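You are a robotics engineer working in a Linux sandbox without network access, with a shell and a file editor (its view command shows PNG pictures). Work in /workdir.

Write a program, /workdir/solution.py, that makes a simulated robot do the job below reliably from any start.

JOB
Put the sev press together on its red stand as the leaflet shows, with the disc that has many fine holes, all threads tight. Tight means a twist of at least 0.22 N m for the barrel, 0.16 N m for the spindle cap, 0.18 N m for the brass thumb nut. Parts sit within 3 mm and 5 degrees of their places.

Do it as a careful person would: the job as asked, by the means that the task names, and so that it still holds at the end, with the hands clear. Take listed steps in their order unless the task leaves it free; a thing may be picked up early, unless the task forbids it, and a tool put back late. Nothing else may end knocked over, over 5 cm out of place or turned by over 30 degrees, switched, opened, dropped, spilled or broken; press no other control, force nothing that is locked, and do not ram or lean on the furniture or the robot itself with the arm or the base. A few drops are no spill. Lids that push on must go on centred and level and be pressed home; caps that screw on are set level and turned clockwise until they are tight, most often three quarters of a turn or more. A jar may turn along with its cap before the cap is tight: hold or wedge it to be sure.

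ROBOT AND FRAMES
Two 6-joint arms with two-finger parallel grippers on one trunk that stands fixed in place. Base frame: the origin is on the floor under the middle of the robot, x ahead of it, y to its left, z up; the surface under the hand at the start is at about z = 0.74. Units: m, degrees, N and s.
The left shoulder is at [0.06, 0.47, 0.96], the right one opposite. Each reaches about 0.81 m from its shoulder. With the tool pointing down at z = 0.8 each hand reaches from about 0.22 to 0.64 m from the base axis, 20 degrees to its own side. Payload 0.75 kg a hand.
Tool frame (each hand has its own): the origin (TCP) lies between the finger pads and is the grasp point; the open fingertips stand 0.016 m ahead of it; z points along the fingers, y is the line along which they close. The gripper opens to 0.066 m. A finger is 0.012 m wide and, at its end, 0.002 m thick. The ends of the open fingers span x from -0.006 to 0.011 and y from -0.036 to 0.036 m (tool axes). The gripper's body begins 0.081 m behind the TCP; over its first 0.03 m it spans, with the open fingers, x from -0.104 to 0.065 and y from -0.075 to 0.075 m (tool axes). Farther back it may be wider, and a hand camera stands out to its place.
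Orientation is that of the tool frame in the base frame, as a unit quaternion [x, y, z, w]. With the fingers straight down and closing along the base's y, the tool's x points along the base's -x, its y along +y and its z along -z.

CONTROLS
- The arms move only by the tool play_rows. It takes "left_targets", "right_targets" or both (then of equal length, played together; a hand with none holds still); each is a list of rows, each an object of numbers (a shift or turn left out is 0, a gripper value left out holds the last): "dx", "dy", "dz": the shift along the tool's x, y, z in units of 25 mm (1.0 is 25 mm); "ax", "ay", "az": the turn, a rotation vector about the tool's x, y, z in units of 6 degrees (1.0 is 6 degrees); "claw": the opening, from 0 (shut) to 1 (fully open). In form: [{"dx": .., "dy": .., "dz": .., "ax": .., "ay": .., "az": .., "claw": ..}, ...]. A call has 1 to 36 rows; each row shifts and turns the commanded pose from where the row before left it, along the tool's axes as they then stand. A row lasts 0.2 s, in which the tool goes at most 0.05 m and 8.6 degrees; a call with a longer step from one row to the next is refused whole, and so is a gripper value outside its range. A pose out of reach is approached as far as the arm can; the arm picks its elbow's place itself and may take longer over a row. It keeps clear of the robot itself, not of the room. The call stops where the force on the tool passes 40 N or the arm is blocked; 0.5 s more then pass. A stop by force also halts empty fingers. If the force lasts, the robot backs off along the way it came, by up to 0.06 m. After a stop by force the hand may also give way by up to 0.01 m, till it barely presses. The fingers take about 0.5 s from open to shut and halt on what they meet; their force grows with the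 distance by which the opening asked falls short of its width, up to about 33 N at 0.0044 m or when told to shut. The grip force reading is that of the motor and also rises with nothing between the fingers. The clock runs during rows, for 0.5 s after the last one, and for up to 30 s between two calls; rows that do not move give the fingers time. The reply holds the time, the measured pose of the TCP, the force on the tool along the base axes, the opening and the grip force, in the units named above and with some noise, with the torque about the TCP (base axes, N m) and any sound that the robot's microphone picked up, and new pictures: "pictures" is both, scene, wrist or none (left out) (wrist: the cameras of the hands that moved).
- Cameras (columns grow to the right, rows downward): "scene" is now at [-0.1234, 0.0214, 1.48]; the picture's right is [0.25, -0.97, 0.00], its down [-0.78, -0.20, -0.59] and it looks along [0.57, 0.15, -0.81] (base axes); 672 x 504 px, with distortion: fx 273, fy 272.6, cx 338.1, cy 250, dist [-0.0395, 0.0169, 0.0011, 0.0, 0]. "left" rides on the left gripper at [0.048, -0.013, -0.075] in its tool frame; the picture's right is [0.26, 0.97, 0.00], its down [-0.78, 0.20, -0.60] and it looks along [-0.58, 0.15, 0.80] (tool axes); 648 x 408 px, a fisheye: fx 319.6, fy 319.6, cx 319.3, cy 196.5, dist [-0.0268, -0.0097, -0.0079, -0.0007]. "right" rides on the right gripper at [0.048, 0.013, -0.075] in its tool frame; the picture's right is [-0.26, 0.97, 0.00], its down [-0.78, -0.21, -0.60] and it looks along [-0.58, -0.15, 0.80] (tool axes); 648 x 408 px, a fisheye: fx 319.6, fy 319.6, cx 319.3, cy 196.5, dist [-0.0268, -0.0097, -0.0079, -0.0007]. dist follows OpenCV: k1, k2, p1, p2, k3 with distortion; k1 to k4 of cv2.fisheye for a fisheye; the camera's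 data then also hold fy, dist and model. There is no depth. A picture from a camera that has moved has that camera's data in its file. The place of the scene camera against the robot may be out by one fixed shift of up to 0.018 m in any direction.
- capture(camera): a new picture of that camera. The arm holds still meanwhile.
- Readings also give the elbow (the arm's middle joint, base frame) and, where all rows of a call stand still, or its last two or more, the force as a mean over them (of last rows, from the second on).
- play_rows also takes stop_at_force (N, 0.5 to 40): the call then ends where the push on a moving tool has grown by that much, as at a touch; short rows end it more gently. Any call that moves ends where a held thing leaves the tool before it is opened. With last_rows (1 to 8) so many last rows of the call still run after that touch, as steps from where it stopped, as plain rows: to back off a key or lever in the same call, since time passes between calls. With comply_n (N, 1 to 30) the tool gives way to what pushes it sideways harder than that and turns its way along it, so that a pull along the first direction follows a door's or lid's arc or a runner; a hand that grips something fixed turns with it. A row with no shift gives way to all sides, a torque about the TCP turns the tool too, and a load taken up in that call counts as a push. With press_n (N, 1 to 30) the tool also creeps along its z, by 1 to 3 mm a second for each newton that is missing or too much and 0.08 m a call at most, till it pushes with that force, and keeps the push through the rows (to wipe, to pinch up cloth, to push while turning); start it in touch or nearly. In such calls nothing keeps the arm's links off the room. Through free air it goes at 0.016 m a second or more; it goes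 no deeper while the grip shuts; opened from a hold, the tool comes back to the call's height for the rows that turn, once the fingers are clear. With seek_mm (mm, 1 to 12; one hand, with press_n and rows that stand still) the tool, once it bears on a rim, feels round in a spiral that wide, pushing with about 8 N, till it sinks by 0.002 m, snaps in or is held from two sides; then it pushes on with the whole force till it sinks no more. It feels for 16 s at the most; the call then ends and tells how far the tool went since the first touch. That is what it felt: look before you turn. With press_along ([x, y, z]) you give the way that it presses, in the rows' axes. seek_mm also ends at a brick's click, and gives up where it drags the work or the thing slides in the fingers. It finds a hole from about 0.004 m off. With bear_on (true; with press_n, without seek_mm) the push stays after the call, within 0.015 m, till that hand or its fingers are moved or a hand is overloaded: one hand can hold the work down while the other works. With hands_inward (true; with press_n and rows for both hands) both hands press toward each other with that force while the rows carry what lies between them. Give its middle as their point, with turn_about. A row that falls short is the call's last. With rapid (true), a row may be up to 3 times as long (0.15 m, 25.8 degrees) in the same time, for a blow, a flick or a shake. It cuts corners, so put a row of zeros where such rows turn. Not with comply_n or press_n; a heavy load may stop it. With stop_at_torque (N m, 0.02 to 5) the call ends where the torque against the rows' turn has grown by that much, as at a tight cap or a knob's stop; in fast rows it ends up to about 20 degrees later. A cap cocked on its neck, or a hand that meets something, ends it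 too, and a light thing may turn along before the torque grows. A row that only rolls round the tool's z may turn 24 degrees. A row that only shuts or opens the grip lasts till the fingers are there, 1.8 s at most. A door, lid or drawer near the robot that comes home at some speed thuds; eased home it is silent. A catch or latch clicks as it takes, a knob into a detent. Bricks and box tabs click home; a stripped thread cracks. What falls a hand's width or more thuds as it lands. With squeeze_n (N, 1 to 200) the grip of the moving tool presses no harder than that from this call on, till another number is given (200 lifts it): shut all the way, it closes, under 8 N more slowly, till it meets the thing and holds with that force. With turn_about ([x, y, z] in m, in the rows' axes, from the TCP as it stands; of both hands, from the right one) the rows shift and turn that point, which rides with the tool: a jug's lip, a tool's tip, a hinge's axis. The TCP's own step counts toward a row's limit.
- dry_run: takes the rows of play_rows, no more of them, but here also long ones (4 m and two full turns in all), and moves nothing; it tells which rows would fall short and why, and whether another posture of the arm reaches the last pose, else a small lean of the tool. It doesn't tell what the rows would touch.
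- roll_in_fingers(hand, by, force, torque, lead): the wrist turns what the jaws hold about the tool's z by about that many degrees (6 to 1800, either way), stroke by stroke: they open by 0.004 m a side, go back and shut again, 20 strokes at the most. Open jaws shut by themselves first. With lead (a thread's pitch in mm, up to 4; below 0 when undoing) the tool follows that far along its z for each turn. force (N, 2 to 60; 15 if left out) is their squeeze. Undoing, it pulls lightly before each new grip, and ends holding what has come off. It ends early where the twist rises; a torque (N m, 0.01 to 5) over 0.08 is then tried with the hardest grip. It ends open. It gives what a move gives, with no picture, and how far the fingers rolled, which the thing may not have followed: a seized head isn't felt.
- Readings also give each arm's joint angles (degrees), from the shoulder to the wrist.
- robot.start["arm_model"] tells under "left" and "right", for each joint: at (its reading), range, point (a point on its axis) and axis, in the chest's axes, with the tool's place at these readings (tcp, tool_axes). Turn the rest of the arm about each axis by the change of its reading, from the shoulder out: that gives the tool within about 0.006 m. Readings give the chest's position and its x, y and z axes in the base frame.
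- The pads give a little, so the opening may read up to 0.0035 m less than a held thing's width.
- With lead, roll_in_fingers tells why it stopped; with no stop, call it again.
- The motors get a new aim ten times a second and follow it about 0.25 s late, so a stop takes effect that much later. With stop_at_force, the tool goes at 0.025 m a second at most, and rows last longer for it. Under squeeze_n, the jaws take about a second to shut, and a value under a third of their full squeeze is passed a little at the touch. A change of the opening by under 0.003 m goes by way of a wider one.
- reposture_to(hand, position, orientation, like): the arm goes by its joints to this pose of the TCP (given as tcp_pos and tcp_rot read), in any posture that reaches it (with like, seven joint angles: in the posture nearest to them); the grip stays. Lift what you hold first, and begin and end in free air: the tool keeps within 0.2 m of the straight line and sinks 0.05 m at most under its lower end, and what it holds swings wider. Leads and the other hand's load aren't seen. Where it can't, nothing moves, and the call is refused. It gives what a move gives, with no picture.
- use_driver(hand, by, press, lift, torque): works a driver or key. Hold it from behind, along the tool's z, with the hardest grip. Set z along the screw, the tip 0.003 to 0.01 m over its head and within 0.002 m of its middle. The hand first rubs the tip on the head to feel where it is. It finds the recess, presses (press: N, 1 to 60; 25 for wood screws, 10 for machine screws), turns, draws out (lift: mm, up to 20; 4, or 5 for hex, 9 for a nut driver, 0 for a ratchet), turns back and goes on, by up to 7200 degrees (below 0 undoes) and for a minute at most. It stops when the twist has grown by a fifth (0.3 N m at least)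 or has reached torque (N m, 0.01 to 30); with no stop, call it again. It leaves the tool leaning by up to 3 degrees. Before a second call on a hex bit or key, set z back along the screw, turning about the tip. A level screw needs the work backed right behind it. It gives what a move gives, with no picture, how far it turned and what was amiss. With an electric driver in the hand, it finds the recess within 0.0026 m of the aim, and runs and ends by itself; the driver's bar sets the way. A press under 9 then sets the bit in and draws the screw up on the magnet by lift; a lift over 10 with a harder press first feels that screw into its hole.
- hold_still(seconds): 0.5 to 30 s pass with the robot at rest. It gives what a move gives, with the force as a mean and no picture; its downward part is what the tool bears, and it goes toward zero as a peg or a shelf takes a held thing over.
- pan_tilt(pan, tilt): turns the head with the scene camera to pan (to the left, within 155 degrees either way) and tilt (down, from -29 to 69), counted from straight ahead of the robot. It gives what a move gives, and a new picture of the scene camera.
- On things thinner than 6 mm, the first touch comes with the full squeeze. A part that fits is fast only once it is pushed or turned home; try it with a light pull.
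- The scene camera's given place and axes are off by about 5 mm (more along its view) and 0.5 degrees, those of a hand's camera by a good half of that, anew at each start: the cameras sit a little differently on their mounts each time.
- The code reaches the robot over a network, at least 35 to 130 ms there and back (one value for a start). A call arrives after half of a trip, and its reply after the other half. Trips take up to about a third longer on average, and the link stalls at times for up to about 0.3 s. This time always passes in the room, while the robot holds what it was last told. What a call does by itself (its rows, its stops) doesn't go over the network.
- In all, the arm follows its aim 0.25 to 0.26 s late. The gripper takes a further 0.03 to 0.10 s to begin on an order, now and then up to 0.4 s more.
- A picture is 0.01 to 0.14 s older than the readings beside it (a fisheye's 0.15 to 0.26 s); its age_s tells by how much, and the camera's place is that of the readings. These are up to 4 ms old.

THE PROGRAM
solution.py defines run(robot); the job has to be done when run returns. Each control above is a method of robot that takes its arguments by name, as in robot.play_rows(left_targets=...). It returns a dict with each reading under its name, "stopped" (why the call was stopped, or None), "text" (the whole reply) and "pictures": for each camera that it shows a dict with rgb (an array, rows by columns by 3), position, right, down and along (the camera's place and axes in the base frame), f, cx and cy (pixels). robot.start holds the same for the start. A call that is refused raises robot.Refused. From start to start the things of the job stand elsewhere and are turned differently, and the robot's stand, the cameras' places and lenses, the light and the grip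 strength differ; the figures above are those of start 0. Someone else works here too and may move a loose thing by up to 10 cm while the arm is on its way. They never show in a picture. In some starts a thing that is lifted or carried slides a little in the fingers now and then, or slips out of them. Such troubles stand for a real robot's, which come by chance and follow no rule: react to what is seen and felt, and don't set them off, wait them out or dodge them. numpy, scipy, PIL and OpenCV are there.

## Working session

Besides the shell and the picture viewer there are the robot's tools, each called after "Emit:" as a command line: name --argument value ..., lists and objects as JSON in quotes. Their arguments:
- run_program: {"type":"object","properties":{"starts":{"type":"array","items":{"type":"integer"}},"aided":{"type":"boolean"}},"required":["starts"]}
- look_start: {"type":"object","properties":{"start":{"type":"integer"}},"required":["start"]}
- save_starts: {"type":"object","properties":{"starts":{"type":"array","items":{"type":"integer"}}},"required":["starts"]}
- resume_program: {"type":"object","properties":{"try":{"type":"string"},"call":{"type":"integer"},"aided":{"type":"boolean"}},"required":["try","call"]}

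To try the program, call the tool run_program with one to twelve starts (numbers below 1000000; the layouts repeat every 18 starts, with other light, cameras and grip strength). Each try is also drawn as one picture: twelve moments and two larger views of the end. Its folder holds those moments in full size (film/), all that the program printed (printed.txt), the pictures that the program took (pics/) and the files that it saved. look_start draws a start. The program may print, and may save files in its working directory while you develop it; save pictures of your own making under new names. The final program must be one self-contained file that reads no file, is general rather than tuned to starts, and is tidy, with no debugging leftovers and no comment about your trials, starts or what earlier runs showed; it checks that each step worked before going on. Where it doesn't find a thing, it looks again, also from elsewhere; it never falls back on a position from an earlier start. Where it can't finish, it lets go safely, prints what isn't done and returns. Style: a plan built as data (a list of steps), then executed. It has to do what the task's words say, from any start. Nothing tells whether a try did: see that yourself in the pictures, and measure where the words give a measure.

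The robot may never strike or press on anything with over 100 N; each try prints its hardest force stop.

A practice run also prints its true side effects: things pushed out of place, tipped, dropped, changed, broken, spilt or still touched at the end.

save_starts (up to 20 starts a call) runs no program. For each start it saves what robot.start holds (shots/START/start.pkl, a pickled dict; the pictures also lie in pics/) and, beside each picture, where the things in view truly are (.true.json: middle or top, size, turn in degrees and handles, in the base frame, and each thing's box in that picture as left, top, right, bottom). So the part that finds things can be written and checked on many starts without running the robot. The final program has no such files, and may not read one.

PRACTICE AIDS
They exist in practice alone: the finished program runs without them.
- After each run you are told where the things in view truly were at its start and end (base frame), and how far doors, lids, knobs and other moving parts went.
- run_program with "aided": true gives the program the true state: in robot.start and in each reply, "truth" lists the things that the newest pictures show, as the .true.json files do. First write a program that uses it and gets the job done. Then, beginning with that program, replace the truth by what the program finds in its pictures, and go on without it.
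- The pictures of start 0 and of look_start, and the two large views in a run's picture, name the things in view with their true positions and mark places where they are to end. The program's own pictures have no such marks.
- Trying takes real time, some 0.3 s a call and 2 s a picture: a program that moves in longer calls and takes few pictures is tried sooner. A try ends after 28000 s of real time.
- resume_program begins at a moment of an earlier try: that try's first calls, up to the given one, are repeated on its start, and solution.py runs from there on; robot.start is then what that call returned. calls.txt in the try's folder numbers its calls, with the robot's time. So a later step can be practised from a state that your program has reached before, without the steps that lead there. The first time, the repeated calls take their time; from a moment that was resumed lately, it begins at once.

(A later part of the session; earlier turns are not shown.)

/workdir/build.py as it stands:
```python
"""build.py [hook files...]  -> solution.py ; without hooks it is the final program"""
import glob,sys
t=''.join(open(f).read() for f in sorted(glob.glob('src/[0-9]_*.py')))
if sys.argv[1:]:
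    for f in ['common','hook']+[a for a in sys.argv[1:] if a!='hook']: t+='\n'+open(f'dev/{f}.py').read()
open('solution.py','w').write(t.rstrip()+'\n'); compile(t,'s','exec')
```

```bash
cd /workdir && ls && wc -l src/*.py dev/*.py build.py
```

```text
build.py
dev
pics
runs
shots
solution.py
src
start0
tab.py
   181 src/1_shapes.py
   238 src/2_vision.py
   207 src/3_arm.py
   206 src/4_cell.py
   187 src/6_handling.py
    15 dev/L.py
    15 dev/a1.py
    55 dev/a2.py
    27 dev/a3.py
    22 dev/a4.py
    30 dev/a5.py
    44 dev/a6.py
    47 dev/a7.py
    33 dev/a8.py
    15 dev/a9.py
    15 dev/b1.py
     8 dev/b2.py
    61 dev/ba.py
    37 dev/base0.py
    26 dev/common.py
    24 dev/dims.py
    14 dev/e1.py
    14 dev/e2.py
    47 dev/e3.py
    56 dev/hook.py
    25 dev/kin.py
    62 dev/lib0.py
    15 dev/mont.py
   181 dev/v0.py
    40 dev/x.py
     6 build.py
  1953 total
```

```bash
cd /workdir && cat src/0*.py 2>/dev/null; cat src/1_shapes.py
```

```text
"""Puts the sev press together on its red stand, in the order of the leaflet.

Things are found by fitting the edges of their known shapes to the pictures.
Poses are 4 x 4 matrices; shapes are written in millimetres, all else is in metres.
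"""
from dataclasses import dataclass
from functools import lru_cache
from itertools import product

import cv2
import numpy as np
from numpy.linalg import inv, norm
from scipy.spatial import ConvexHull
from scipy.spatial.transform import Rotation

MM = 0.001
DEG = np.pi / 180
TABLE = 0.74
X, Y, Z = np.eye(3)


# ---------------------------------------------------------------- poses

def frame(rotation, position):
    pose = np.eye(4)
    pose[:3, :3], pose[:3, 3] = rotation, position
    return pose


def shift(x=0.0, y=0.0, z=0.0):
    return frame(np.eye(3), (x, y, z))


def turn(axis, degrees):
    return frame(cv2.Rodrigues(axis * (degrees * DEG))[0], 0)


def nudged(pose, step):
    """The pose shifted by step[:3] and turned about its own origin by the rotation vector step[3:]."""
    return frame(cv2.Rodrigues(step[3:])[0] @ pose[:3, :3], pose[:3, 3] + step[:3])


def between(a, b):
    """The step that nudges pose a into pose b."""
    return np.r_[b[:3, 3] - a[:3, 3], Rotation.from_matrix(b[:3, :3] @ a[:3, :3].T).as_rotvec()]


def moved(pose, points):
    return points @ pose[:3, :3].T + pose[:3, 3]


def angle(a, b):
    return np.arctan2(norm(np.cross(a, b)), np.dot(a, b)) / DEG


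def heading(vector):
    return np.arctan2(vector[1], vector[0]) / DEG


def lean(pose):
    return angle(pose[:3, 2], Z)


def wrapped(degrees, period=360):
    return (degrees + period / 2) % period - period / 2


def ramp(value, low, high):
    return np.clip((value - low) / (high - low), 0, 1)


DOWN = turn(Y, 180)


# ---------------------------------------------------------------- shapes

class Solid:
    """A convex body of one stuff, perhaps with a convex hole."""

    def __init__(self, stuff, corners, hole=None):
        self.stuff = stuff
        self.hole = Solid(None, hole) if hole else None
        self.corners = np.array(corners, float) * MM
        hull = ConvexHull(self.corners)
        self.planes = hull.equations[np.unique(hull.equations.round(5), axis=0, return_index=True)[1]]
        face, corner = np.nonzero(hull.neighbors > np.arange(len(hull.simplices))[:, None])
        sides = np.stack([hull.equations[face], hull.equations[hull.neighbors[face, corner]]], 1)
        ends = np.stack([hull.simplices[face, (corner + k) % 3] for k in (1, 2)], 1)
        bend = (sides[:, 0, :3] * sides[:, 1, :3]).sum(1)
        real = bend < 0.9999
        self.sides, self.ends, self.sharp = sides[real], ends[real], bend[real] < 0.8

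    def span(self, eye, rays):
        slope = rays @ self.planes[:, :3].T + 1e-15
        reach = -(self.planes[:, :3] @ eye + self.planes[:, 3]) / slope
        return np.where(slope < 0, reach, -np.inf).max(1), np.where(slope > 0, reach, np.inf).min(1)

    def depth(self, eye, rays):
        """How far each ray goes until it meets the body."""
        near, far = self.span(eye, rays)
        if self.hole:
            enters, leaves = self.hole.span(eye, rays)
            near = np.where((enters <= near + 1e-7) & (near < leaves), leaves + 1e-6, near)
        return np.where((near < far) & (near > 0), near, np.inf)

    def distance(self, points):
        outside = (points @ self.planes[:, :3].T + self.planes[:, 3]).max(1)
        if self.hole:
            walls = self.hole.planes[self.hole.planes[:, 2] < 0.99]
            outside = np.maximum(outside, -(points @ walls[:, :3].T + walls[:, 3]).max(1))
        return outside

    def edges(self, eye, gap):
        """Points about gap apart on the creases and the contour, and the piece of edge at each."""
        facing = self.sides[:, :, :3] @ eye + self.sides[:, :, 3] > 0
        ends = self.ends[self.sharp | ((facing[:, 0] != facing[:, 1]) & (self.stuff is not None))]
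        start = self.corners[ends[:, 0]]
        along = self.corners[ends[:, 1]] - start
        count = np.maximum(1, np.round(norm(along, axis=1) / gap)).astype(int)
        edge = np.repeat(np.arange(len(count)), count)
        index = np.arange(count.sum()) - (np.cumsum(count) - count)[edge]
        piece = along[edge] / count[edge, None]
        return start[edge] + piece * (index[:, None] + 0.5), piece


def lathe(*rings, sides=40, at=(0, 0)):
    """Corners of a turned or many-sided body from (width across flats, height) pairs."""
    around = np.arange(sides) * 2 * np.pi / sides
    scale = 0.5 / np.cos(np.pi / sides)
    return [(at[0] + width * scale * np.cos(a), at[1] + width * scale * np.sin(a), z)
            for width, z in rings for a in around]


def rod(width, low, high, **rest):
    return lathe((width, low), (width, high), **rest)


def box(length, width, low, high, at=(0, 0)):
    return [(at[0] + x * length, at[1] + y * width, z) for x, y, z in product((-.5, .5), (-.5, .5), (low, high))]


def slab(length, width, low, high, radius, at=(0, 0)):
    """Corners of a box with rounded level edges."""
    cuts = [(2 * radius * (1 - np.cos(a)), radius * (1 - np.sin(a))) for a in np.arange(4) * 30 * DEG]
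    return [corner for side, end in cuts for corner in box(length - side, width - side, low + end, high - end, at)]


@lru_cache(maxsize=None)
def fingers(opening_mm):
    blade = [*product((-1, 8.9), (0, 2), [15.6]),
             (23.85, 7.6, -60), (23.85, 35.1, -60), (-28.3, 7.6, -60), (-28.3, 12, -60)]
    knuckle = [(x, y, z) for x, z, y in rod(13.5, 6, 26, sides=20, at=(23.4, -52.7))]
    root = list(product((-16, 26), (7, 27), (-60, -90)))
    return [Solid(stuff, (np.array(corners) + (0, opening_mm / 2, 0)) * (1, side, 1))
            for side in (-1, 1) for stuff, corners in (("finger", blade), ("finger", knuckle), ("unseen", root))]


SHAPES = {
    "stand": [Solid("red", slab(150, 132, 1.5, 8, 2)), Solid("red", box(144, 80, 60, 66), rod(44, 60, 66)),
              Solid("red", rod(68.5, 66, 72, sides=6), rod(60, 66, 72, sides=6)),
              Solid("red", box(60, 6, 8, 18, at=(0, 55))),
              *(Solid("steel", rod(14, 8, 60, sides=16, at=(x, 0))) for x in (-62, 62))],
    "pan": [Solid("steel", lathe((94.5, 0), (101, 22)), lathe((90.5, 1.6), (97, 22))),
            Solid("dark", box(17.5, 47, 13, 22, at=(0, -73.5)))],
    "ring": [Solid("brass", rod(58, 4, 16, sides=6), rod(51.5, 4, 16)),
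             Solid("brass", rod(58, 0, 4, sides=6), rod(40, 0, 4))],
    "disc": [Solid("brass", rod(49, 0, 2))],
    "barrel": [Solid("brass", rod(50, 0, 88), rod(45, 0, 88))],
    "piston": [Solid("steel", rod(43, 0, 7)), Solid("steel", rod(14, 7, 32, sides=20))],
    "cap": [Solid("brass", rod(58, 0, 15.5)), Solid("brass", rod(20, 15.5, 26, sides=20)),
            Solid("steel", rod(9.5, 26, 66, sides=16)), Solid("steel", rod(17, 66, 69.5, sides=20)),
            Solid("steel", box(8.6, 8.6, 69.5, 77)), Solid("steel", rod(5.5, 77, 87, sides=16))],
    "handle": [Solid("brass", box(67.5, 19, 3.1, 10.9), box(10, 10, 3.1, 10.9)),
               *(Solid("wood", slab(28.2, 20, 0, 14, 4, at=(x, 0))) for x in (-47.9, 47.9))],
    "nut": [Solid("brass", lathe((26, 4), (26, 14), (10, 18), sides=28)), Solid("brass", rod(14, 0, 4, sides=20))],
    "leaflet": [Solid("paper", [(x, y, z) for x in (-210, 210) for y, z in ((-96, 0), (40, 265), (-92, 0))])],
    "green tray": [Solid("green", box(250, 230, 0, 18), box(240, 220, 4, 18))],
    "grey tray": [Solid("grey", box(250, 230, 0, 16), box(240, 220, 4, 16)),
                  *(Solid("wood", box(8, 36, 4, 16, at=(x, -75))) for x in (-67, -23))],
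}
```

```bash
cd /workdir && cat src/2_vision.py
```

```text
# ---------------------------------------------------------------- pictures

COLOURS = ("red", "brass", "dark", "green")


def sample(image, pixels):
    grid = pixels.reshape(len(pixels), -1, 2).astype(np.float32)
    return cv2.remap(image, grid, None, cv2.INTER_LINEAR).reshape(pixels.shape[:-1] + image.shape[2:])


def cast(scene, eye, points):
    """Depth and stuff of what is met first on the way from the eye to each point."""
    rays = (points - eye) / norm(points - eye, axis=1)[:, None]
    depths, stuffs = [np.full(len(points), 9.0)], [""]
    for shape, pose in scene:
        local_eye, local_rays = moved(inv(pose), eye), rays @ pose[:3, :3]
        depths += [solid.depth(local_eye, local_rays) for solid in shape]
        stuffs += [solid.stuff for solid in shape]
    return np.min(depths, 0), np.array(stuffs)[np.argmin(depths, 0)]


@dataclass
class Outline:
    """The edge points of a shape that a view should show, and where it does show them."""
    points: np.ndarray
    pixels: np.ndarray
    normals: np.ndarray
    stuffs: np.ndarray
    weights: np.ndarray
    misses: np.ndarray = None
    strengths: np.ndarray = None

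    def rises(self, stuff):
        """+1 where the stuff begins along the normal, -1 where it ends, else 0."""
        return (self.stuffs[1] == stuff) * 1.0 - (self.stuffs[0] == stuff)


class View:
    """A picture, the pose of its camera, and the shapes that ride in front of it."""

    def __init__(self, shot):
        self.place = frame(Rotation.from_matrix(np.c_[shot["right"], shot["down"], shot["along"]]).as_matrix(),
                           shot["position"])
        self.focal = np.array([shot["f"], shot.get("fy", shot["f"])])
        self.centre = np.array([shot["cx"], shot["cy"]])
        self.bend = shot.get("dist", [0] * 5)
        self.fisheye = shot.get("model") == "fisheye"
        self.read_place, self.arm, self.joints, self.riders = self.place, None, None, []
        rgb = shot["rgb"].astype(np.float32)
        self.rgb = cv2.GaussianBlur(rgb, (0, 0), 0.7) * (180 / max(float(np.percentile(rgb, 85)), 1))
        red, green, blue = np.moveaxis(np.log(self.rgb + 12), 2, 0)
        warm, yellow = red - green, green - blue
        self.looks = {"red": ramp(warm - 1.2 * np.maximum(yellow, 0), 0.12, 0.4),
                      "brass": ramp(yellow, 0.22, 0.5) * ramp(warm, -0.2, 0),
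                      "green": ramp(-warm, 0.15, 0.45),
                      "dark": ramp(-self.rgb.max(2), -110, -60),
                      "finger": -(red + green) / 3}
        rows, columns = np.indices(red.shape)
        inside = np.hypot(columns - self.centre[0], rows - self.centre[1]) < (0.995 if self.fisheye else 9) * shot["f"]
        self.valid = np.pad(inside[2:-2, 2:-2], 2).astype(np.float32)

    def project(self, points):
        x, y, z = np.moveaxis(moved(inv(self.place), points), -1, 0)
        k = self.bend
        if self.fisheye:
            radius = np.hypot(x, y) + 1e-12
            slant = np.minimum(np.arctan2(radius, z), 1.4)
            square = slant * slant
            gain = slant * (1 + square * (k[0] + square * (k[1] + square * (k[2] + square * k[3])))) / radius
            x, y = x * gain, y * gain
        else:
            x, y = x / np.maximum(z, MM), y / np.maximum(z, MM)
            square = x * x + y * y
            gain = 1 + square * (k[0] + square * (k[1] + square * k[4])) + 2 * (k[2] * y + k[3] * x)
            x, y = x * gain + k[3] * square, y * gain + k[2] * square
        return np.stack([x, y], -1) * self.focal + self.centre

    def outline(self, shape, pose, others=(), alone=False):
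        """The edges of the shape that nothing hides; None if there are hardly any."""
        eye, gap = self.place[:3, 3], 5
        local_eye = moved(inv(pose), eye)
        spacing = gap * norm(local_eye - shape[0].corners.mean(0)) / self.focal[0]
        edges = [body.edges(local_eye, spacing) for solid in shape for body in (solid, solid.hole) if body]
        local, pieces = (np.vstack(column) for column in zip(*edges))
        points, pieces = moved(pose, local), pieces @ pose[:3, :3].T
        distance = norm(points - eye, axis=1)
        across = np.cross(points - eye, pieces)
        across *= (distance / self.focal[0] / norm(across, axis=1))[:, None]
        scene = [(shape, pose), *others]
        scene += [(rider, self.place @ at) for rider, at in self.riders if rider is not shape and not alone]
        probes = np.vstack([points + pixels * across for pixels in (0, -0.15, 0.15, -4, 4)])
        depth, stuff = (result.reshape(5, -1) for result in cast(scene, eye, probes))
        pixels = self.project(points)
        tangents = self.project(points + pieces / 2) - self.project(points - pieces / 2)
        lengths = norm(tangents, axis=1) + 1e-9
        normals = tangents[:, ::-1] * (1, -1) / lengths[:, None]
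        normals *= np.sign(((self.project(points + across) - pixels) * normals).sum(1))[:, None]
        border = stuff[1] != stuff[2]
        shown = (depth[0] > distance - 0.4 * MM) & (sample(self.valid, pixels) > 0.99) & (stuff != "unseen").all(0)
        if shape[0].stuff == "finger":
            shown &= border
        else:
            crease = (stuff[3] == stuff[4]) & (np.abs(depth[3] - depth[4]) < 20 * MM)
            shown &= (stuff != "finger").all(0) & (border | crease | (np.abs(depth[1] - depth[2]) > 12 * MM))
        if shown.sum() < 8:
            return None
        weights = np.minimum(lengths / gap, 1) * np.where(border, 1, 0.3)
        return Outline(local[shown], pixels[shown], normals[shown], stuff[1:3, shown], weights[shown])

    def match(self, outline, reach):
        """Looks up to reach pixels across the outline for the edges of the picture."""
        steps = np.arange(-reach - 3, reach + 3.01, 0.5)
        line = outline.pixels[:, None] + steps[:, None] * outline.normals[:, None]
        along = outline.normals[:, None, ::-1] * (1.5, -1.5)
        colour = sum(sample(self.rgb, line + side * along) for side in (-1, 0, 1)) / 3
        valid = sample(self.valid, line)
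        slope = norm(colour[:, 8:-4] - colour[:, 4:-8], axis=2) / 2 * (valid[:, 12:] * valid[:, :-12] > 0.99)
        agreement, known = np.zeros_like(slope), np.zeros((len(slope), 1))
        for stuff, look in self.looks.items():
            rises = outline.rises(stuff)[:, None]
            if rises.any():
                share = sample(look, line)
                agreement += rises * (share[:, 12:] - share[:, :-12])
                known += np.abs(rises)
        agreement = np.where(known > 0, np.clip(2 * agreement / np.maximum(known, 1), 0.1, 1), 0.5)
        peak = np.pad((slope[:, 1:-1] >= slope[:, :-2]) & (slope[:, 1:-1] > slope[:, 2:]), ((0, 0), (1, 1)))
        merit = peak * agreement * slope / (slope + 12) * np.exp(-0.5 * (steps[6:-6] / reach) ** 2)
        each, best = np.arange(len(slope)), np.clip(merit.argmax(1), 1, slope.shape[1] - 2)
        before, top, after = (slope[each, best + k] for k in (-1, 0, 1))
        fine = np.clip((before - after) / np.minimum(2 * (before - 2 * top + after), -1e-6), -0.5, 0.5)
        outline.misses = steps[6 + best] + fine / 2
        outline.strengths = merit[each, best] * (top > 2)
        return outline

    def errors(self, outline, pose):
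        """Pixels by which the shape, at this pose, lies off the edges that were matched."""
        return ((self.project(moved(pose, outline.points)) - outline.pixels) * outline.normals).sum(1) - outline.misses

    @lru_cache(maxsize=12)
    def free(self):
        """Mask of the pixels that show the room rather than the hand or its load."""
        mask = self.valid.copy()
        for shape, at in self.riders:
            for solid in shape:
                rim = self.project(moved(self.place @ at, solid.edges(inv(at)[:3, 3], 10 * MM)[0]))
                cv2.fillConvexPoly(mask, cv2.convexHull(rim.astype(np.int32)), 0)
        return cv2.erode(mask, np.ones((5, 5)))

    @lru_cache(maxsize=12)
    def cues(self, blur):
        """Blurred maps of the edges' direction and of where each colour begins."""
        dx, dy = (cv2.Sobel(self.rgb, -1, *order, scale=0.125) for order in ((1, 0), (0, 1)))
        xx, yy, xy = (dx * dx).sum(2), (dy * dy).sum(2), (dx * dy).sum(2)
        energy = xx + yy + max(25, 10 * np.median(xx + yy))
        maps = [(xx - yy) / energy / 3, 2 * xy / energy / 3]
        maps += [cv2.Sobel(self.looks[stuff], -1, *order, scale=0.125) for stuff in COLOURS for order in ((1, 0), (0, 1))]
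        maps = [cv2.GaussianBlur(layer * self.free(), (0, 0), blur) * (2.5 * (blur ** 2 + 2) ** 0.5) for layer in maps]
        return dict(zip(("edge", *COLOURS), map(np.dstack, zip(maps[::2], maps[1::2]))))

    def scan(self, shape, pose, shifts, step):
        """How well the shape suits the picture at each of many shifts, which lie step apart."""
        blur = 0.5 * step * self.focal[0] / norm(pose[:3, 3] - self.place[:3, 3])
        outline = self.outline(shape, pose, alone=True)
        if not outline:
            return np.zeros(len(shifts))
        total = np.cumsum(outline.weights)
        some = np.searchsorted(total, (np.arange(60) + 0.5) / 60 * total[-1])
        pixels = self.project(moved(pose, outline.points[some]) + shifts[:, None])
        x, y = outline.normals[some].T
        merit = 0
        for name, cue in self.cues(2 ** max(0, round(np.log2(blur)))).items():
            wanted = np.c_[x * x - y * y, 2 * x * y] if name == "edge" else np.c_[x, y] * outline.rises(name)[some, None]
            if wanted.any():
                merit = merit + np.einsum("spc,pc->s", sample(cue, pixels), wanted) / len(some)
        return merit


def solve(errors, weights, guess, slack, tolerance):
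    """Robust least squares; the unknowns are drawn toward zero as their slack tells."""
    for _ in range(4):
        error = errors(guess)
        slopes = np.stack([(errors(guess + 1e-6 * unit) - error) / 1e-6 for unit in np.eye(len(guess))], 1)
        trust = weights / (1 + (error / tolerance) ** 2) ** 2
        stiffness = slopes.T @ (slopes * trust[:, None]) + np.diag(slack ** -2.0)
        guess = guess - np.linalg.solve(stiffness, slopes.T @ (trust * error) + guess / slack ** 2)
    return guess


def slack(level_mm, height_mm, tilt, yaw):
    return np.array([level_mm * MM, level_mm * MM, height_mm * MM, tilt * DEG, tilt * DEG, yaw * DEG])


def matches(views, shape, pose, reach, others=()):
    outlines = [(view, view.outline(shape, pose, others)) for view in views]
    return [(view, view.match(outline, reach)) for view, outline in outlines if outline]


def fit(views, shape, pose, leeway, reaches=(6, 4, 2, 2), others=()):
    """The pose near the given one at which the shape lies best on the pictures' edges."""
    step = np.zeros(6)
    for reach in reaches:
        found = matches(views, shape, nudged(pose, step), reach, others)
        if found:
            step = solve(lambda x: np.concatenate([view.errors(edges, nudged(pose, x)) for view, edges in found]),
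                         np.concatenate([edges.weights * edges.strengths for _, edges in found]),
                         step, leeway, max(1, reach / 3))
    return nudged(pose, step)


def support(views, shape, pose, others=()):
    """The share of the shape's outline that lies on edges of the pictures."""
    found = [edges for _, edges in matches(views, shape, pose, 3, others)]
    hits = sum((e.weights * ramp(-np.abs(e.misses), -2, -0.8) * ramp(e.strengths, 0.03, 0.15)).sum() for e in found)
    return hits / (sum(e.weights.sum() for e in found) + 2)


def candidates(views, shape, poses, radius, step, count):
    """The likeliest poses of the shape within the radius of any of the given ones."""
    side = np.arange(-round(radius / step), round(radius / step) + 1) * step
    shifts = np.array(list(product(side, side, [0])))
    peaks = []
    for pose in poses:
        merit = np.mean([view.scan(shape, pose, shifts, step) for view in views(pose)], axis=0)
        peaks.append((merit.max(), shift(*shifts[merit.argmax()]) @ pose))
    chosen = []
    for _, pose in sorted(peaks, key=lambda peak: -peak[0]):
        if len(chosen) < count and all(np.abs(between(pose, other) / slack(6, 3, 18, 18)).max() > 1 for other in chosen):
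            chosen.append(pose)
    return chosen


def search(views, shape, poses, radius, step, leeway, count=4, others=()):
    """The best fit of the shape near any of the poses, and its support."""
    fits = [fit(views, shape, pose, leeway, others=others)
            for pose in candidates(lambda _: views, shape, poses, radius, step, count)]
    return max(((pose, support(views, shape, pose, others)) for pose in fits), key=lambda pair: pair[1])
```

```bash
cd /workdir && cat src/3_arm.py
```

```text
# ---------------------------------------------------------------- arms

class Trouble(Exception):
    """A step did not work out."""


JOINTS = [0, 1, 3, 4, 5, 6]
OPEN = 0.066


class Chain:
    """Kinematics of one arm."""

    def __init__(self, model, chest):
        self.home = np.radians(model["at"])[JOINTS]
        self.low, self.high = (np.radians(model["range"])[JOINTS] + (5 * DEG, -5 * DEG)).T
        self.low[2], self.low[4] = 24 * DEG, 24 * DEG  # keeps off the stretched elbow and the straight wrist
        self.points = moved(chest, np.array(model["point"])[JOINTS])
        axes = np.array(model["axis"])[JOINTS] @ chest[:3, :3].T
        self.axes = axes / norm(axes, axis=1)[:, None]
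        self.tool = chest @ frame(Rotation.from_matrix(np.transpose(model["tool_axes"])).as_matrix(), model["tcp"])
        self.shoulder = self.points[1]
        self.length = norm(self.points[2] - self.points[1]) + norm(self.points[4] - self.points[2])
        self.wrist = moved(inv(self.tool), self.points[4])

    def links(self, joints):
        """The tool's pose, and the axis of each joint with a point on it."""
        pose, axes, points = np.eye(4), [], []
        for axis, point, change in zip(self.axes, self.points, joints - self.home):
            axes.append(pose[:3, :3] @ axis)
            points.append(moved(pose, point))
            rotation = cv2.Rodrigues(axis * change)[0]
            pose = pose @ frame(rotation, point - rotation @ point)
        return pose @ self.tool, np.array(axes), np.array(points)

    def pose(self, joints):
        return self.links(joints)[0]

    def joints(self, goal, joints):
        """The joint angles near the given ones that bring the tool to the goal, or closest to it."""
        for _ in range(25):
            pose, axes, points = self.links(joints)
            error = between(pose, goal)
            if np.abs(error).max() < 1e-6:
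                break
            slopes = np.c_[np.cross(axes, pose[:3, 3] - points), axes]
            step = np.linalg.solve(slopes @ slopes.T + 1e-6 * np.eye(6), slopes @ error)
            joints = joints + step * min(1, 0.5 / np.abs(step).max())
            joints[2] = max(joints[2], 14 * DEG)
        return joints

    def posture(self, goal):
        """The elbow-up joint angles for the goal; None if it is out of reach."""
        way = moved(goal, self.wrist) - self.shoulder
        if norm(way) > self.length * np.cos(self.low[2] / 2):
            return None
        roll = wrapped(heading(goal[:3, 1]) - 90 - heading(way))
        joints = self.joints(goal, np.radians([-heading(way), 20, 80, 0, 80, roll]))
        joints[5] = wrapped(joints[5], 2 * np.pi)
        inside = np.all((self.low < joints) & (joints < self.high))
        return joints if inside and norm(between(self.pose(joints), goal)) < 1e-4 else None


class Arm:
    """One arm with its gripper and camera. Its poses are true ones, not those that the motors read."""

    def __init__(self, robot, readings, side):
        self.robot, self.readings, self.side = robot, readings, side
        self.sign = 1 if side == "left" else -1
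        chest = frame(np.transpose(readings["chest axes"]), readings["chest position"])
        self.chain = Chain(readings["arm_model"][side], chest)
        self.mount = self.read_mount = inv(self.read_pose()) @ View(readings["pictures"][side]).place
        self.pictures = 1
        self.offsets = np.zeros(6)
        self.lead = np.zeros(6)
        self.load, self.hold = None, None

    def reading(self, name):
        return self.readings[f"{self.side}_{name}"]

    def read_pose(self):
        return frame(Rotation.from_quat(self.reading("tcp_rot")).as_matrix(), self.reading("tcp_pos"))

    def joints(self):
        return self.chain.joints(self.read_pose(), np.radians(self.reading("joint angles"))[JOINTS]) + self.offsets

    def pose(self):
        return self.chain.pose(self.joints())

    def fingers(self):
        return fingers(round(self.reading("width") / MM, 1))

    def look(self):
        view = View(self.robot.capture(camera=self.side)["pictures"][self.side])
        self.pictures += 1
        change = between(self.read_mount, inv(self.read_pose()) @ view.read_place)
        self.read_mount = nudged(self.read_mount, change / self.pictures)
        view.arm, view.joints = self, self.joints()
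        view.riders = [(self.fingers(), inv(self.mount))]
        if self.load:
            view.riders.append((SHAPES[self.load], inv(self.mount) @ self.hold))
        return self.placed(view)

    def placed(self, view):
        """Gives the view its true place, as far as the arm is calibrated."""
        view.joints = self.chain.joints(view.read_place @ inv(self.read_mount), view.joints)
        view.place = self.chain.pose(view.joints + self.offsets) @ self.mount
        return view

    def find_mount(self):
        """Tells from the outline of the fingers how the camera sits on the hand."""
        view = self.look()
        view.place, view.riders = np.eye(4), []
        leeway = np.r_[[3 * MM] * 3, [0.15 * DEG] * 3]
        self.mount = inv(fit([view], self.fingers(), inv(self.mount), leeway, (30, 20, 10, 6, 3, 2)))

    def play(self, rows, **options):
        """Plays the rows; tells why they were stopped, if they were."""
        for first in range(0, len(rows), 36):
            self.readings.update(self.robot.play_rows(**{f"{self.side}_targets": rows[first:first + 36]}, **options))
            if self.readings["stopped"]:
                break
        return self.readings["stopped"]

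    def friction(self, joints):
        """By how much each motor's aim must lead its joint to move it backward and forward."""
        stretch = norm((self.chain.links(joints)[2][4] - self.chain.shoulder)[:2])
        back = np.array([0.15, np.interp(stretch, (0.25, 0.58), (0.7, 2.2)), 0.45, 0.2, 0.25, 0.2])
        return -back * DEG, np.array([0.15, 0.5, 0.45, 0.2, 0.25, 0.2]) * DEG

    def follow(self, path, rest=0, **options):
        """Goes through a list of joint angles, with the aim leading by the friction of each joint."""
        start = last = self.joints()
        aims, way = [start + self.lead], np.zeros(6)
        for joints in path:
            back, forward = self.friction(joints)
            way = np.where(np.abs(joints - last) > 0.02 * DEG, np.sign(joints - last), way)
            wanted = np.where(way > 0, forward, np.where(way < 0, back, np.clip(self.lead, back / 3, forward / 3)))
            aims.append(joints + wanted)
            last = joints
        poses = [self.chain.pose(aim - self.offsets) for aim in aims]
        rows = [row for a, b in zip(poses, poses[1:]) for row in rows_between(a, b)]
        stopped = self.play(rows + [{"dx": 0.0}] * rest, **options)
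        short = last - self.joints()
        # Half of a small shortfall is put down to friction, so that the next aim makes up for it.
        self.lead = np.zeros(6) if stopped else wanted + np.clip(short / 2, -0.3 * DEG, 0.3 * DEG)
        return stopped

    def creep(self, goal, **options):
        """One small move, made with no more joints than it needs: each that moves adds its scatter."""
        joints = self.joints()
        pose, axes, points = self.chain.links(joints)
        scale = slack(0.3, 0.8, 0.4, 0.4)
        slopes, error = (np.c_[np.cross(axes, pose[:3, 3] - points), axes] / scale).T, between(pose, goal) / scale
        options_by_cost = []
        for used in product((0, 1), repeat=6):
            step = np.linalg.lstsq(slopes * used, error, rcond=1e-9)[0] * used
            scatter = np.where(step * self.lead > 0, 0.05, 0.1) * DEG * used
            options_by_cost.append((norm(slopes @ step - error) ** 2 + norm(slopes * scatter) ** 2, step))
        return self.follow([joints + min(options_by_cost, key=lambda pair: pair[0])[1]], **options)

    def line(self, goal, pace):
        """Joint angles along the straight way to the goal, pace apart."""
        start, path = self.pose(), [self.joints()]
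        step = between(start, goal)
        count = int(max(norm(step[:3]) / pace, norm(step[3:]) / (6 * DEG))) + 1
        for k in range(count):
            path.append(self.chain.joints(nudged(start, step * (k + 1) / count), path[-1]))
        return path[1:]

    def slide(self, goal, pace=0.015, **options):
        return self.follow(self.line(goal, pace), **options)

    def swing(self, start, goal):
        """Joint angles on the way from one posture to another, eased at both ends."""
        count = int(np.max(np.abs(goal - start) / np.radians([3, 3, 4, 5, 5, 6]))) + 2
        return [start + (goal - start) * (1 - np.cos(np.pi * k / count)) / 2 for k in range(1, count + 1)]

    def settle(self, goal, tolerance, tries=8):
        """Corrects until the fingertips are within the tolerance sideways and twice that in height."""
        for _ in range(tries):
            error = between(self.pose(), goal)
            if norm(error[:3] * (1, 1, 0.5)) < tolerance and norm(error[3:]) < 1.0 * DEG:
                return True
            self.creep(goal)
        return False

    def push(self):
        """The upward force on the hand, reckoned about the shoulder to leave out the elbow's friction."""
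        _, axes, points = self.chain.links(self.joints())
        lever = np.cross(axes[1], points[4] - points[1])
        return lever @ self.reading("contact_force") / lever[2]

    def grip(self, opening, **options):
        self.play([{"claw": float(np.clip(opening / OPEN, 0, 1))}, {"dx": 0.0}], **options)


def rows_between(a, b):
    """Rows for play_rows that take the aim from pose a to pose b."""
    step = between(np.eye(4), inv(a) @ b)
    if norm(step[:3]) > 0.048 or norm(step[3:]) > 8.4 * DEG:
        middle = nudged(a, between(a, b) / 2)
        return rows_between(a, middle) + rows_between(middle, b)
    values = np.r_[step[:3] / 0.025, step[3:] / (6 * DEG)]
    return [dict(zip(("dx", "dy", "dz", "ax", "ay", "az"), values.tolist()))]
```

```bash
cd /workdir && cat src/4_cell.py
```

```text
# ---------------------------------------------------------------- the work place

def skeleton(shape, gap):
    """Points on the edges of a shape."""
    return np.vstack([solid.edges(X + Y, gap)[0][::1 + len(solid.corners) // 30] for solid in shape]
                     + [solid.corners for solid in shape if len(solid.corners) <= 12])


PALM_POINTS = MM * np.array([*product(np.linspace(-104, 65, 7), np.linspace(-75, 75, 7), (-81, -125)),
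                             *product((35, 55, 75), (-30, -15, 0, 15, 30), (-65, -100))])


@lru_cache(maxsize=None)
def hand_points(opening_mm):
    return np.vstack([skeleton(fingers(opening_mm)[::3], 8 * MM), PALM_POINTS])


def vantage(arm, point, bearing, slant, distance, roll):
    """The pose from which the hand's camera sees the point just past the fingertips.

    The bearing counts from the way that leads from the shoulder to the point.
    """
    tool = turn(Z, heading(point - arm.chain.shoulder) + bearing) @ turn(Y, -slant)
    sight = -tool[:3, 2]
    tool = tool @ turn(Z, roll) @ turn(Y, 19) @ DOWN
    return frame(tool[:3, :3], point - sight * distance - moved(tool, arm.mount[:3, 3]))


class Cell:
    """What is known of the table, and how the arms get about over it."""

    def __init__(self, robot):
        self.robot = robot
        self.readings = dict(robot.start)
        self.arms = self.left, self.right = [Arm(robot, self.readings, side) for side in ("left", "right")]
        self.places = {}
        self.scene_shift = np.eye(4)

    # ---- getting about

    def clearance(self, points, without=()):
        """The distance from the points to the table or the nearest thing on it."""
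        least = points[:, 2].min() - TABLE
        for name, pose in self.places.items():
            if name not in without:
                local = moved(inv(pose), points)
                low, high = extent(name)
                local = local[np.maximum(low - local, local - high).max(1) < least]
                if len(local):
                    least = min(least, *(solid.distance(local).min() for solid in SHAPES[name]))
        return least

    def room(self, arm, joints, opening=None, without=()):
        """The clearance of the forearm and the hand: as it is with its load, or empty at a given opening."""
        pose, _, points = arm.chain.links(joints)
        forearm = np.linspace(points[2], points[4], 8)
        limbs = [moved(pose, hand_points(round((opening or arm.reading("width")) / MM))), forearm, forearm - 0.04 * Z]
        if arm.load and not opening:
            limbs.append(moved(pose @ arm.hold, part_points(arm.load)))
        return self.clearance(np.vstack(limbs), without)

    def travel(self, arm, goal, **options):
        """Brings the hand to the goal, no higher over the things than is needed to clear them."""
        start, end = arm.joints(), arm.chain.posture(goal)
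        if end is None:
            raise Trouble(f"a pose is out of the {arm.side} arm's reach")
        raise_arm = np.radians([0, -5, 0, 0, 5, 0])

        @lru_cache(maxsize=None)
        def upright_room(last, notches):
            return self.room(arm, (end if last else start) + notches * raise_arm)

        def way(notches):
            corners = [start, start + notches[0] * raise_arm, end + notches[1] * raise_arm, end]
            corners[1:3] = [np.minimum(corner, arm.chain.high) for corner in corners[1:3]]
            return [arm.swing(a, b) if norm(a - b) > DEG / 10 else [b] for a, b in zip(corners, corners[1:])]

        for notches in sorted(product((0, 1, 2, 3, 4, 6, 8), repeat=2), key=sum):
            rises = [upright_room(last, k) - min(upright_room(last, 0), 15 * MM)
                     for last in (0, 1) for k in range(notches[last] + 1)]
            if min(rises) > -5 * MM and all(self.room(arm, joints) > 20 * MM for joints in way(notches)[1]):
                stopped = arm.follow(sum(way(notches), []), **options)
                if stopped:
                    raise Trouble(f"the {arm.side} arm was stopped on its way: {stopped}")
                return
        raise Trouble(f"the {arm.side} arm has no clear way")

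    def park(self, arm):
        rest = shift(0.33, 0.56 * arm.sign, 1.0) @ DOWN
        if norm(between(arm.pose(), rest)[:3]) > 0.04:
            self.travel(arm, rest)

    def other(self, arm):
        return self.right if arm is self.left else self.left

    def view_from(self, arm, point, bearing, slant, nearest, roll):
        """A picture of the point from as near as the arm gets in this direction, or None."""
        for distance in np.arange(nearest, 0.5, 0.025):
            pose = vantage(arm, point, bearing, slant, distance, roll)
            joints = arm.chain.posture(pose)
            if joints is not None and joints[2] > 40 * DEG and self.room(arm, joints) > 50 * MM:
                self.travel(arm, pose, rest=2)
                return arm.look()
        return None

    # ---- finding the furnishings and calibrating

    def overview(self, pan=8, tilt=52):
        view = View(self.robot.pan_tilt(pan=pan, tilt=tilt)["pictures"]["scene"])
        view.place = self.scene_shift @ view.place
        return view

    def find_furnishings(self):
        """Finds the stand, the trays and the leaflet with the head's camera."""
        sought = {"stand": (range(0, 180, 15), 0.55), "leaflet": (range(-130, -49, 5), 0.5),
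                  "green tray": (range(-180, 0, 6), 0.5), "grey tray": (range(-180, 0, 6), 0.5)}
        for arm in self.arms:
            self.park(arm)
        for pan in (8, 30, -15):
            view = self.overview(pan)
            for name, (yaws, enough) in list(sought.items()):
                spots = [shift(x, y, TABLE) for x in (0.36, 0.54, 0.72) for y in np.arange(-0.3, 0.61, 0.18)]
                if name == "grey tray" and "green tray" in self.places:
                    spots = [spot for spot in spots if norm(between(spot, self.places["green tray"])[:2]) > 0.2]
                poses = [spot @ turn(Z, yaw) for spot in spots for yaw in yaws]
                pose, share = search([view], SHAPES[name], poses, 0.1, 10 * MM, slack(10, 3, 0.5, 10))
                if share > enough:
                    self.places[name] = pose
                    del sought[name]
            if not sought:
                break
        if "stand" in sought:
            raise Trouble("the red stand is not to be seen")

    def calibrate(self):
        """Finds the errors of the joint readings from pictures of the stand taken all round it."""
        rough, seen = self.places["stand"], []
        for arm in (self.left, self.right):
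            self.park(self.other(arm))
            arm.grip(OPEN)
            arm.find_mount()
            for count, angles in enumerate(CALIBRATION_VIEWS[arm.side]):
                stand = self.places["stand"]
                view = self.view_from(arm, moved(stand, 0.035 * Z), *angles)
                if view:
                    poses = [shift(z=z) @ stand @ turn(Z, yaw) for yaw in (-8, 0, 8) for z in (-0.015, 0, 0.015)]
                    pose, share = search([view], SHAPES["stand"], poses, 0.1, 5 * MM, slack(20, 20, 6, 10))
                    if share > 0.5:
                        seen += matches([view], SHAPES["stand"], pose, 2)
                        self.adjust(seen, (1000, 1000, 2))
            if sum(view.arm is arm for view, _ in seen) < 3:
                raise Trouble(f"the {arm.side} camera does not see the stand")
        views = [view for view, _ in seen]
        ends = [self.places["stand"] @ turn(Z, yaw) for yaw in (0, 180)]
        stop, rest = SHAPES["stand"][3:4], SHAPES["stand"][:3] + SHAPES["stand"][4:]
        self.places["stand"] = max(ends, key=lambda pose: support(views, stop, pose, [(rest, pose)]))
        for reach in (3, 2):
            self.adjust(matches(views, SHAPES["stand"], self.places["stand"], reach), (1,))
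        self.scene_shift = shift(*between(rough, self.places["stand"])[:2]) @ self.scene_shift
        for name in self.places.keys() - {"stand"}:
            self.places[name] = shift(*between(rough, self.places["stand"])[:2]) @ self.places[name]
        self.views = views

    def adjust(self, seen, tolerances):
        """Fits the joint offsets of both arms and the stand's pose to the edges seen."""
        stand = shift(*self.places["stand"][:2, 3], TABLE) @ turn(Z, heading(self.places["stand"][:3, 0]))
        leeway = np.r_[np.radians([0.7, 0.7, 0.7, 4, 4, 4] * 2), slack(30, 0.5, 0.05, 10)]

        def errors(x):
            offsets = {self.left: x[:6], self.right: x[6:12]}
            for view, _ in seen:
                view.place = view.arm.chain.pose(view.joints + offsets[view.arm]) @ view.arm.mount
            return np.concatenate([view.errors(edges, nudged(stand, x[12:])) for view, edges in seen])

        for view, _ in seen:
            view.arm.placed(view)
        unknowns = np.r_[self.left.offsets, self.right.offsets, np.zeros(6)]
        weights = 0.2 * np.concatenate([edges.weights * edges.strengths for _, edges in seen])
        for tolerance in tolerances:
            unknowns = solve(errors, weights, unknowns, leeway, tolerance)
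        self.left.offsets, self.right.offsets = unknowns[:6], unknowns[6:12]
        self.places["stand"] = nudged(stand, unknowns[12:])
        for view, _ in seen:
            view.arm.placed(view)


# bearing, slant, least distance, roll
CALIBRATION_VIEWS = {
    "left": [(0, 20, 0.28, 0), (45, 38, 0.24, -30), (20, 25, 0.22, 55), (90, 15, 0.22, 30),
             (0, 45, 0.24, 0), (-45, 38, 0.24, 30), (-20, 25, 0.22, -55), (-90, 15, 0.22, -30), (0, 0, 0.22, 0)],
    "right": [(0, 45, 0.26, 0), (-25, 48, 0.24, 10), (-15, 42, 0.24, -50), (0, 55, 0.24, 0),
              (20, 48, 0.24, -10), (10, 42, 0.24, 50), (0, 35, 0.22, 0)],
}


@lru_cache(maxsize=None)
def part_points(name):
    return skeleton(SHAPES[name], 10 * MM)


@lru_cache(maxsize=None)
def extent(name):
    corners = np.vstack([solid.corners for solid in SHAPES[name]])
    return corners.min(0), corners.max(0)
```

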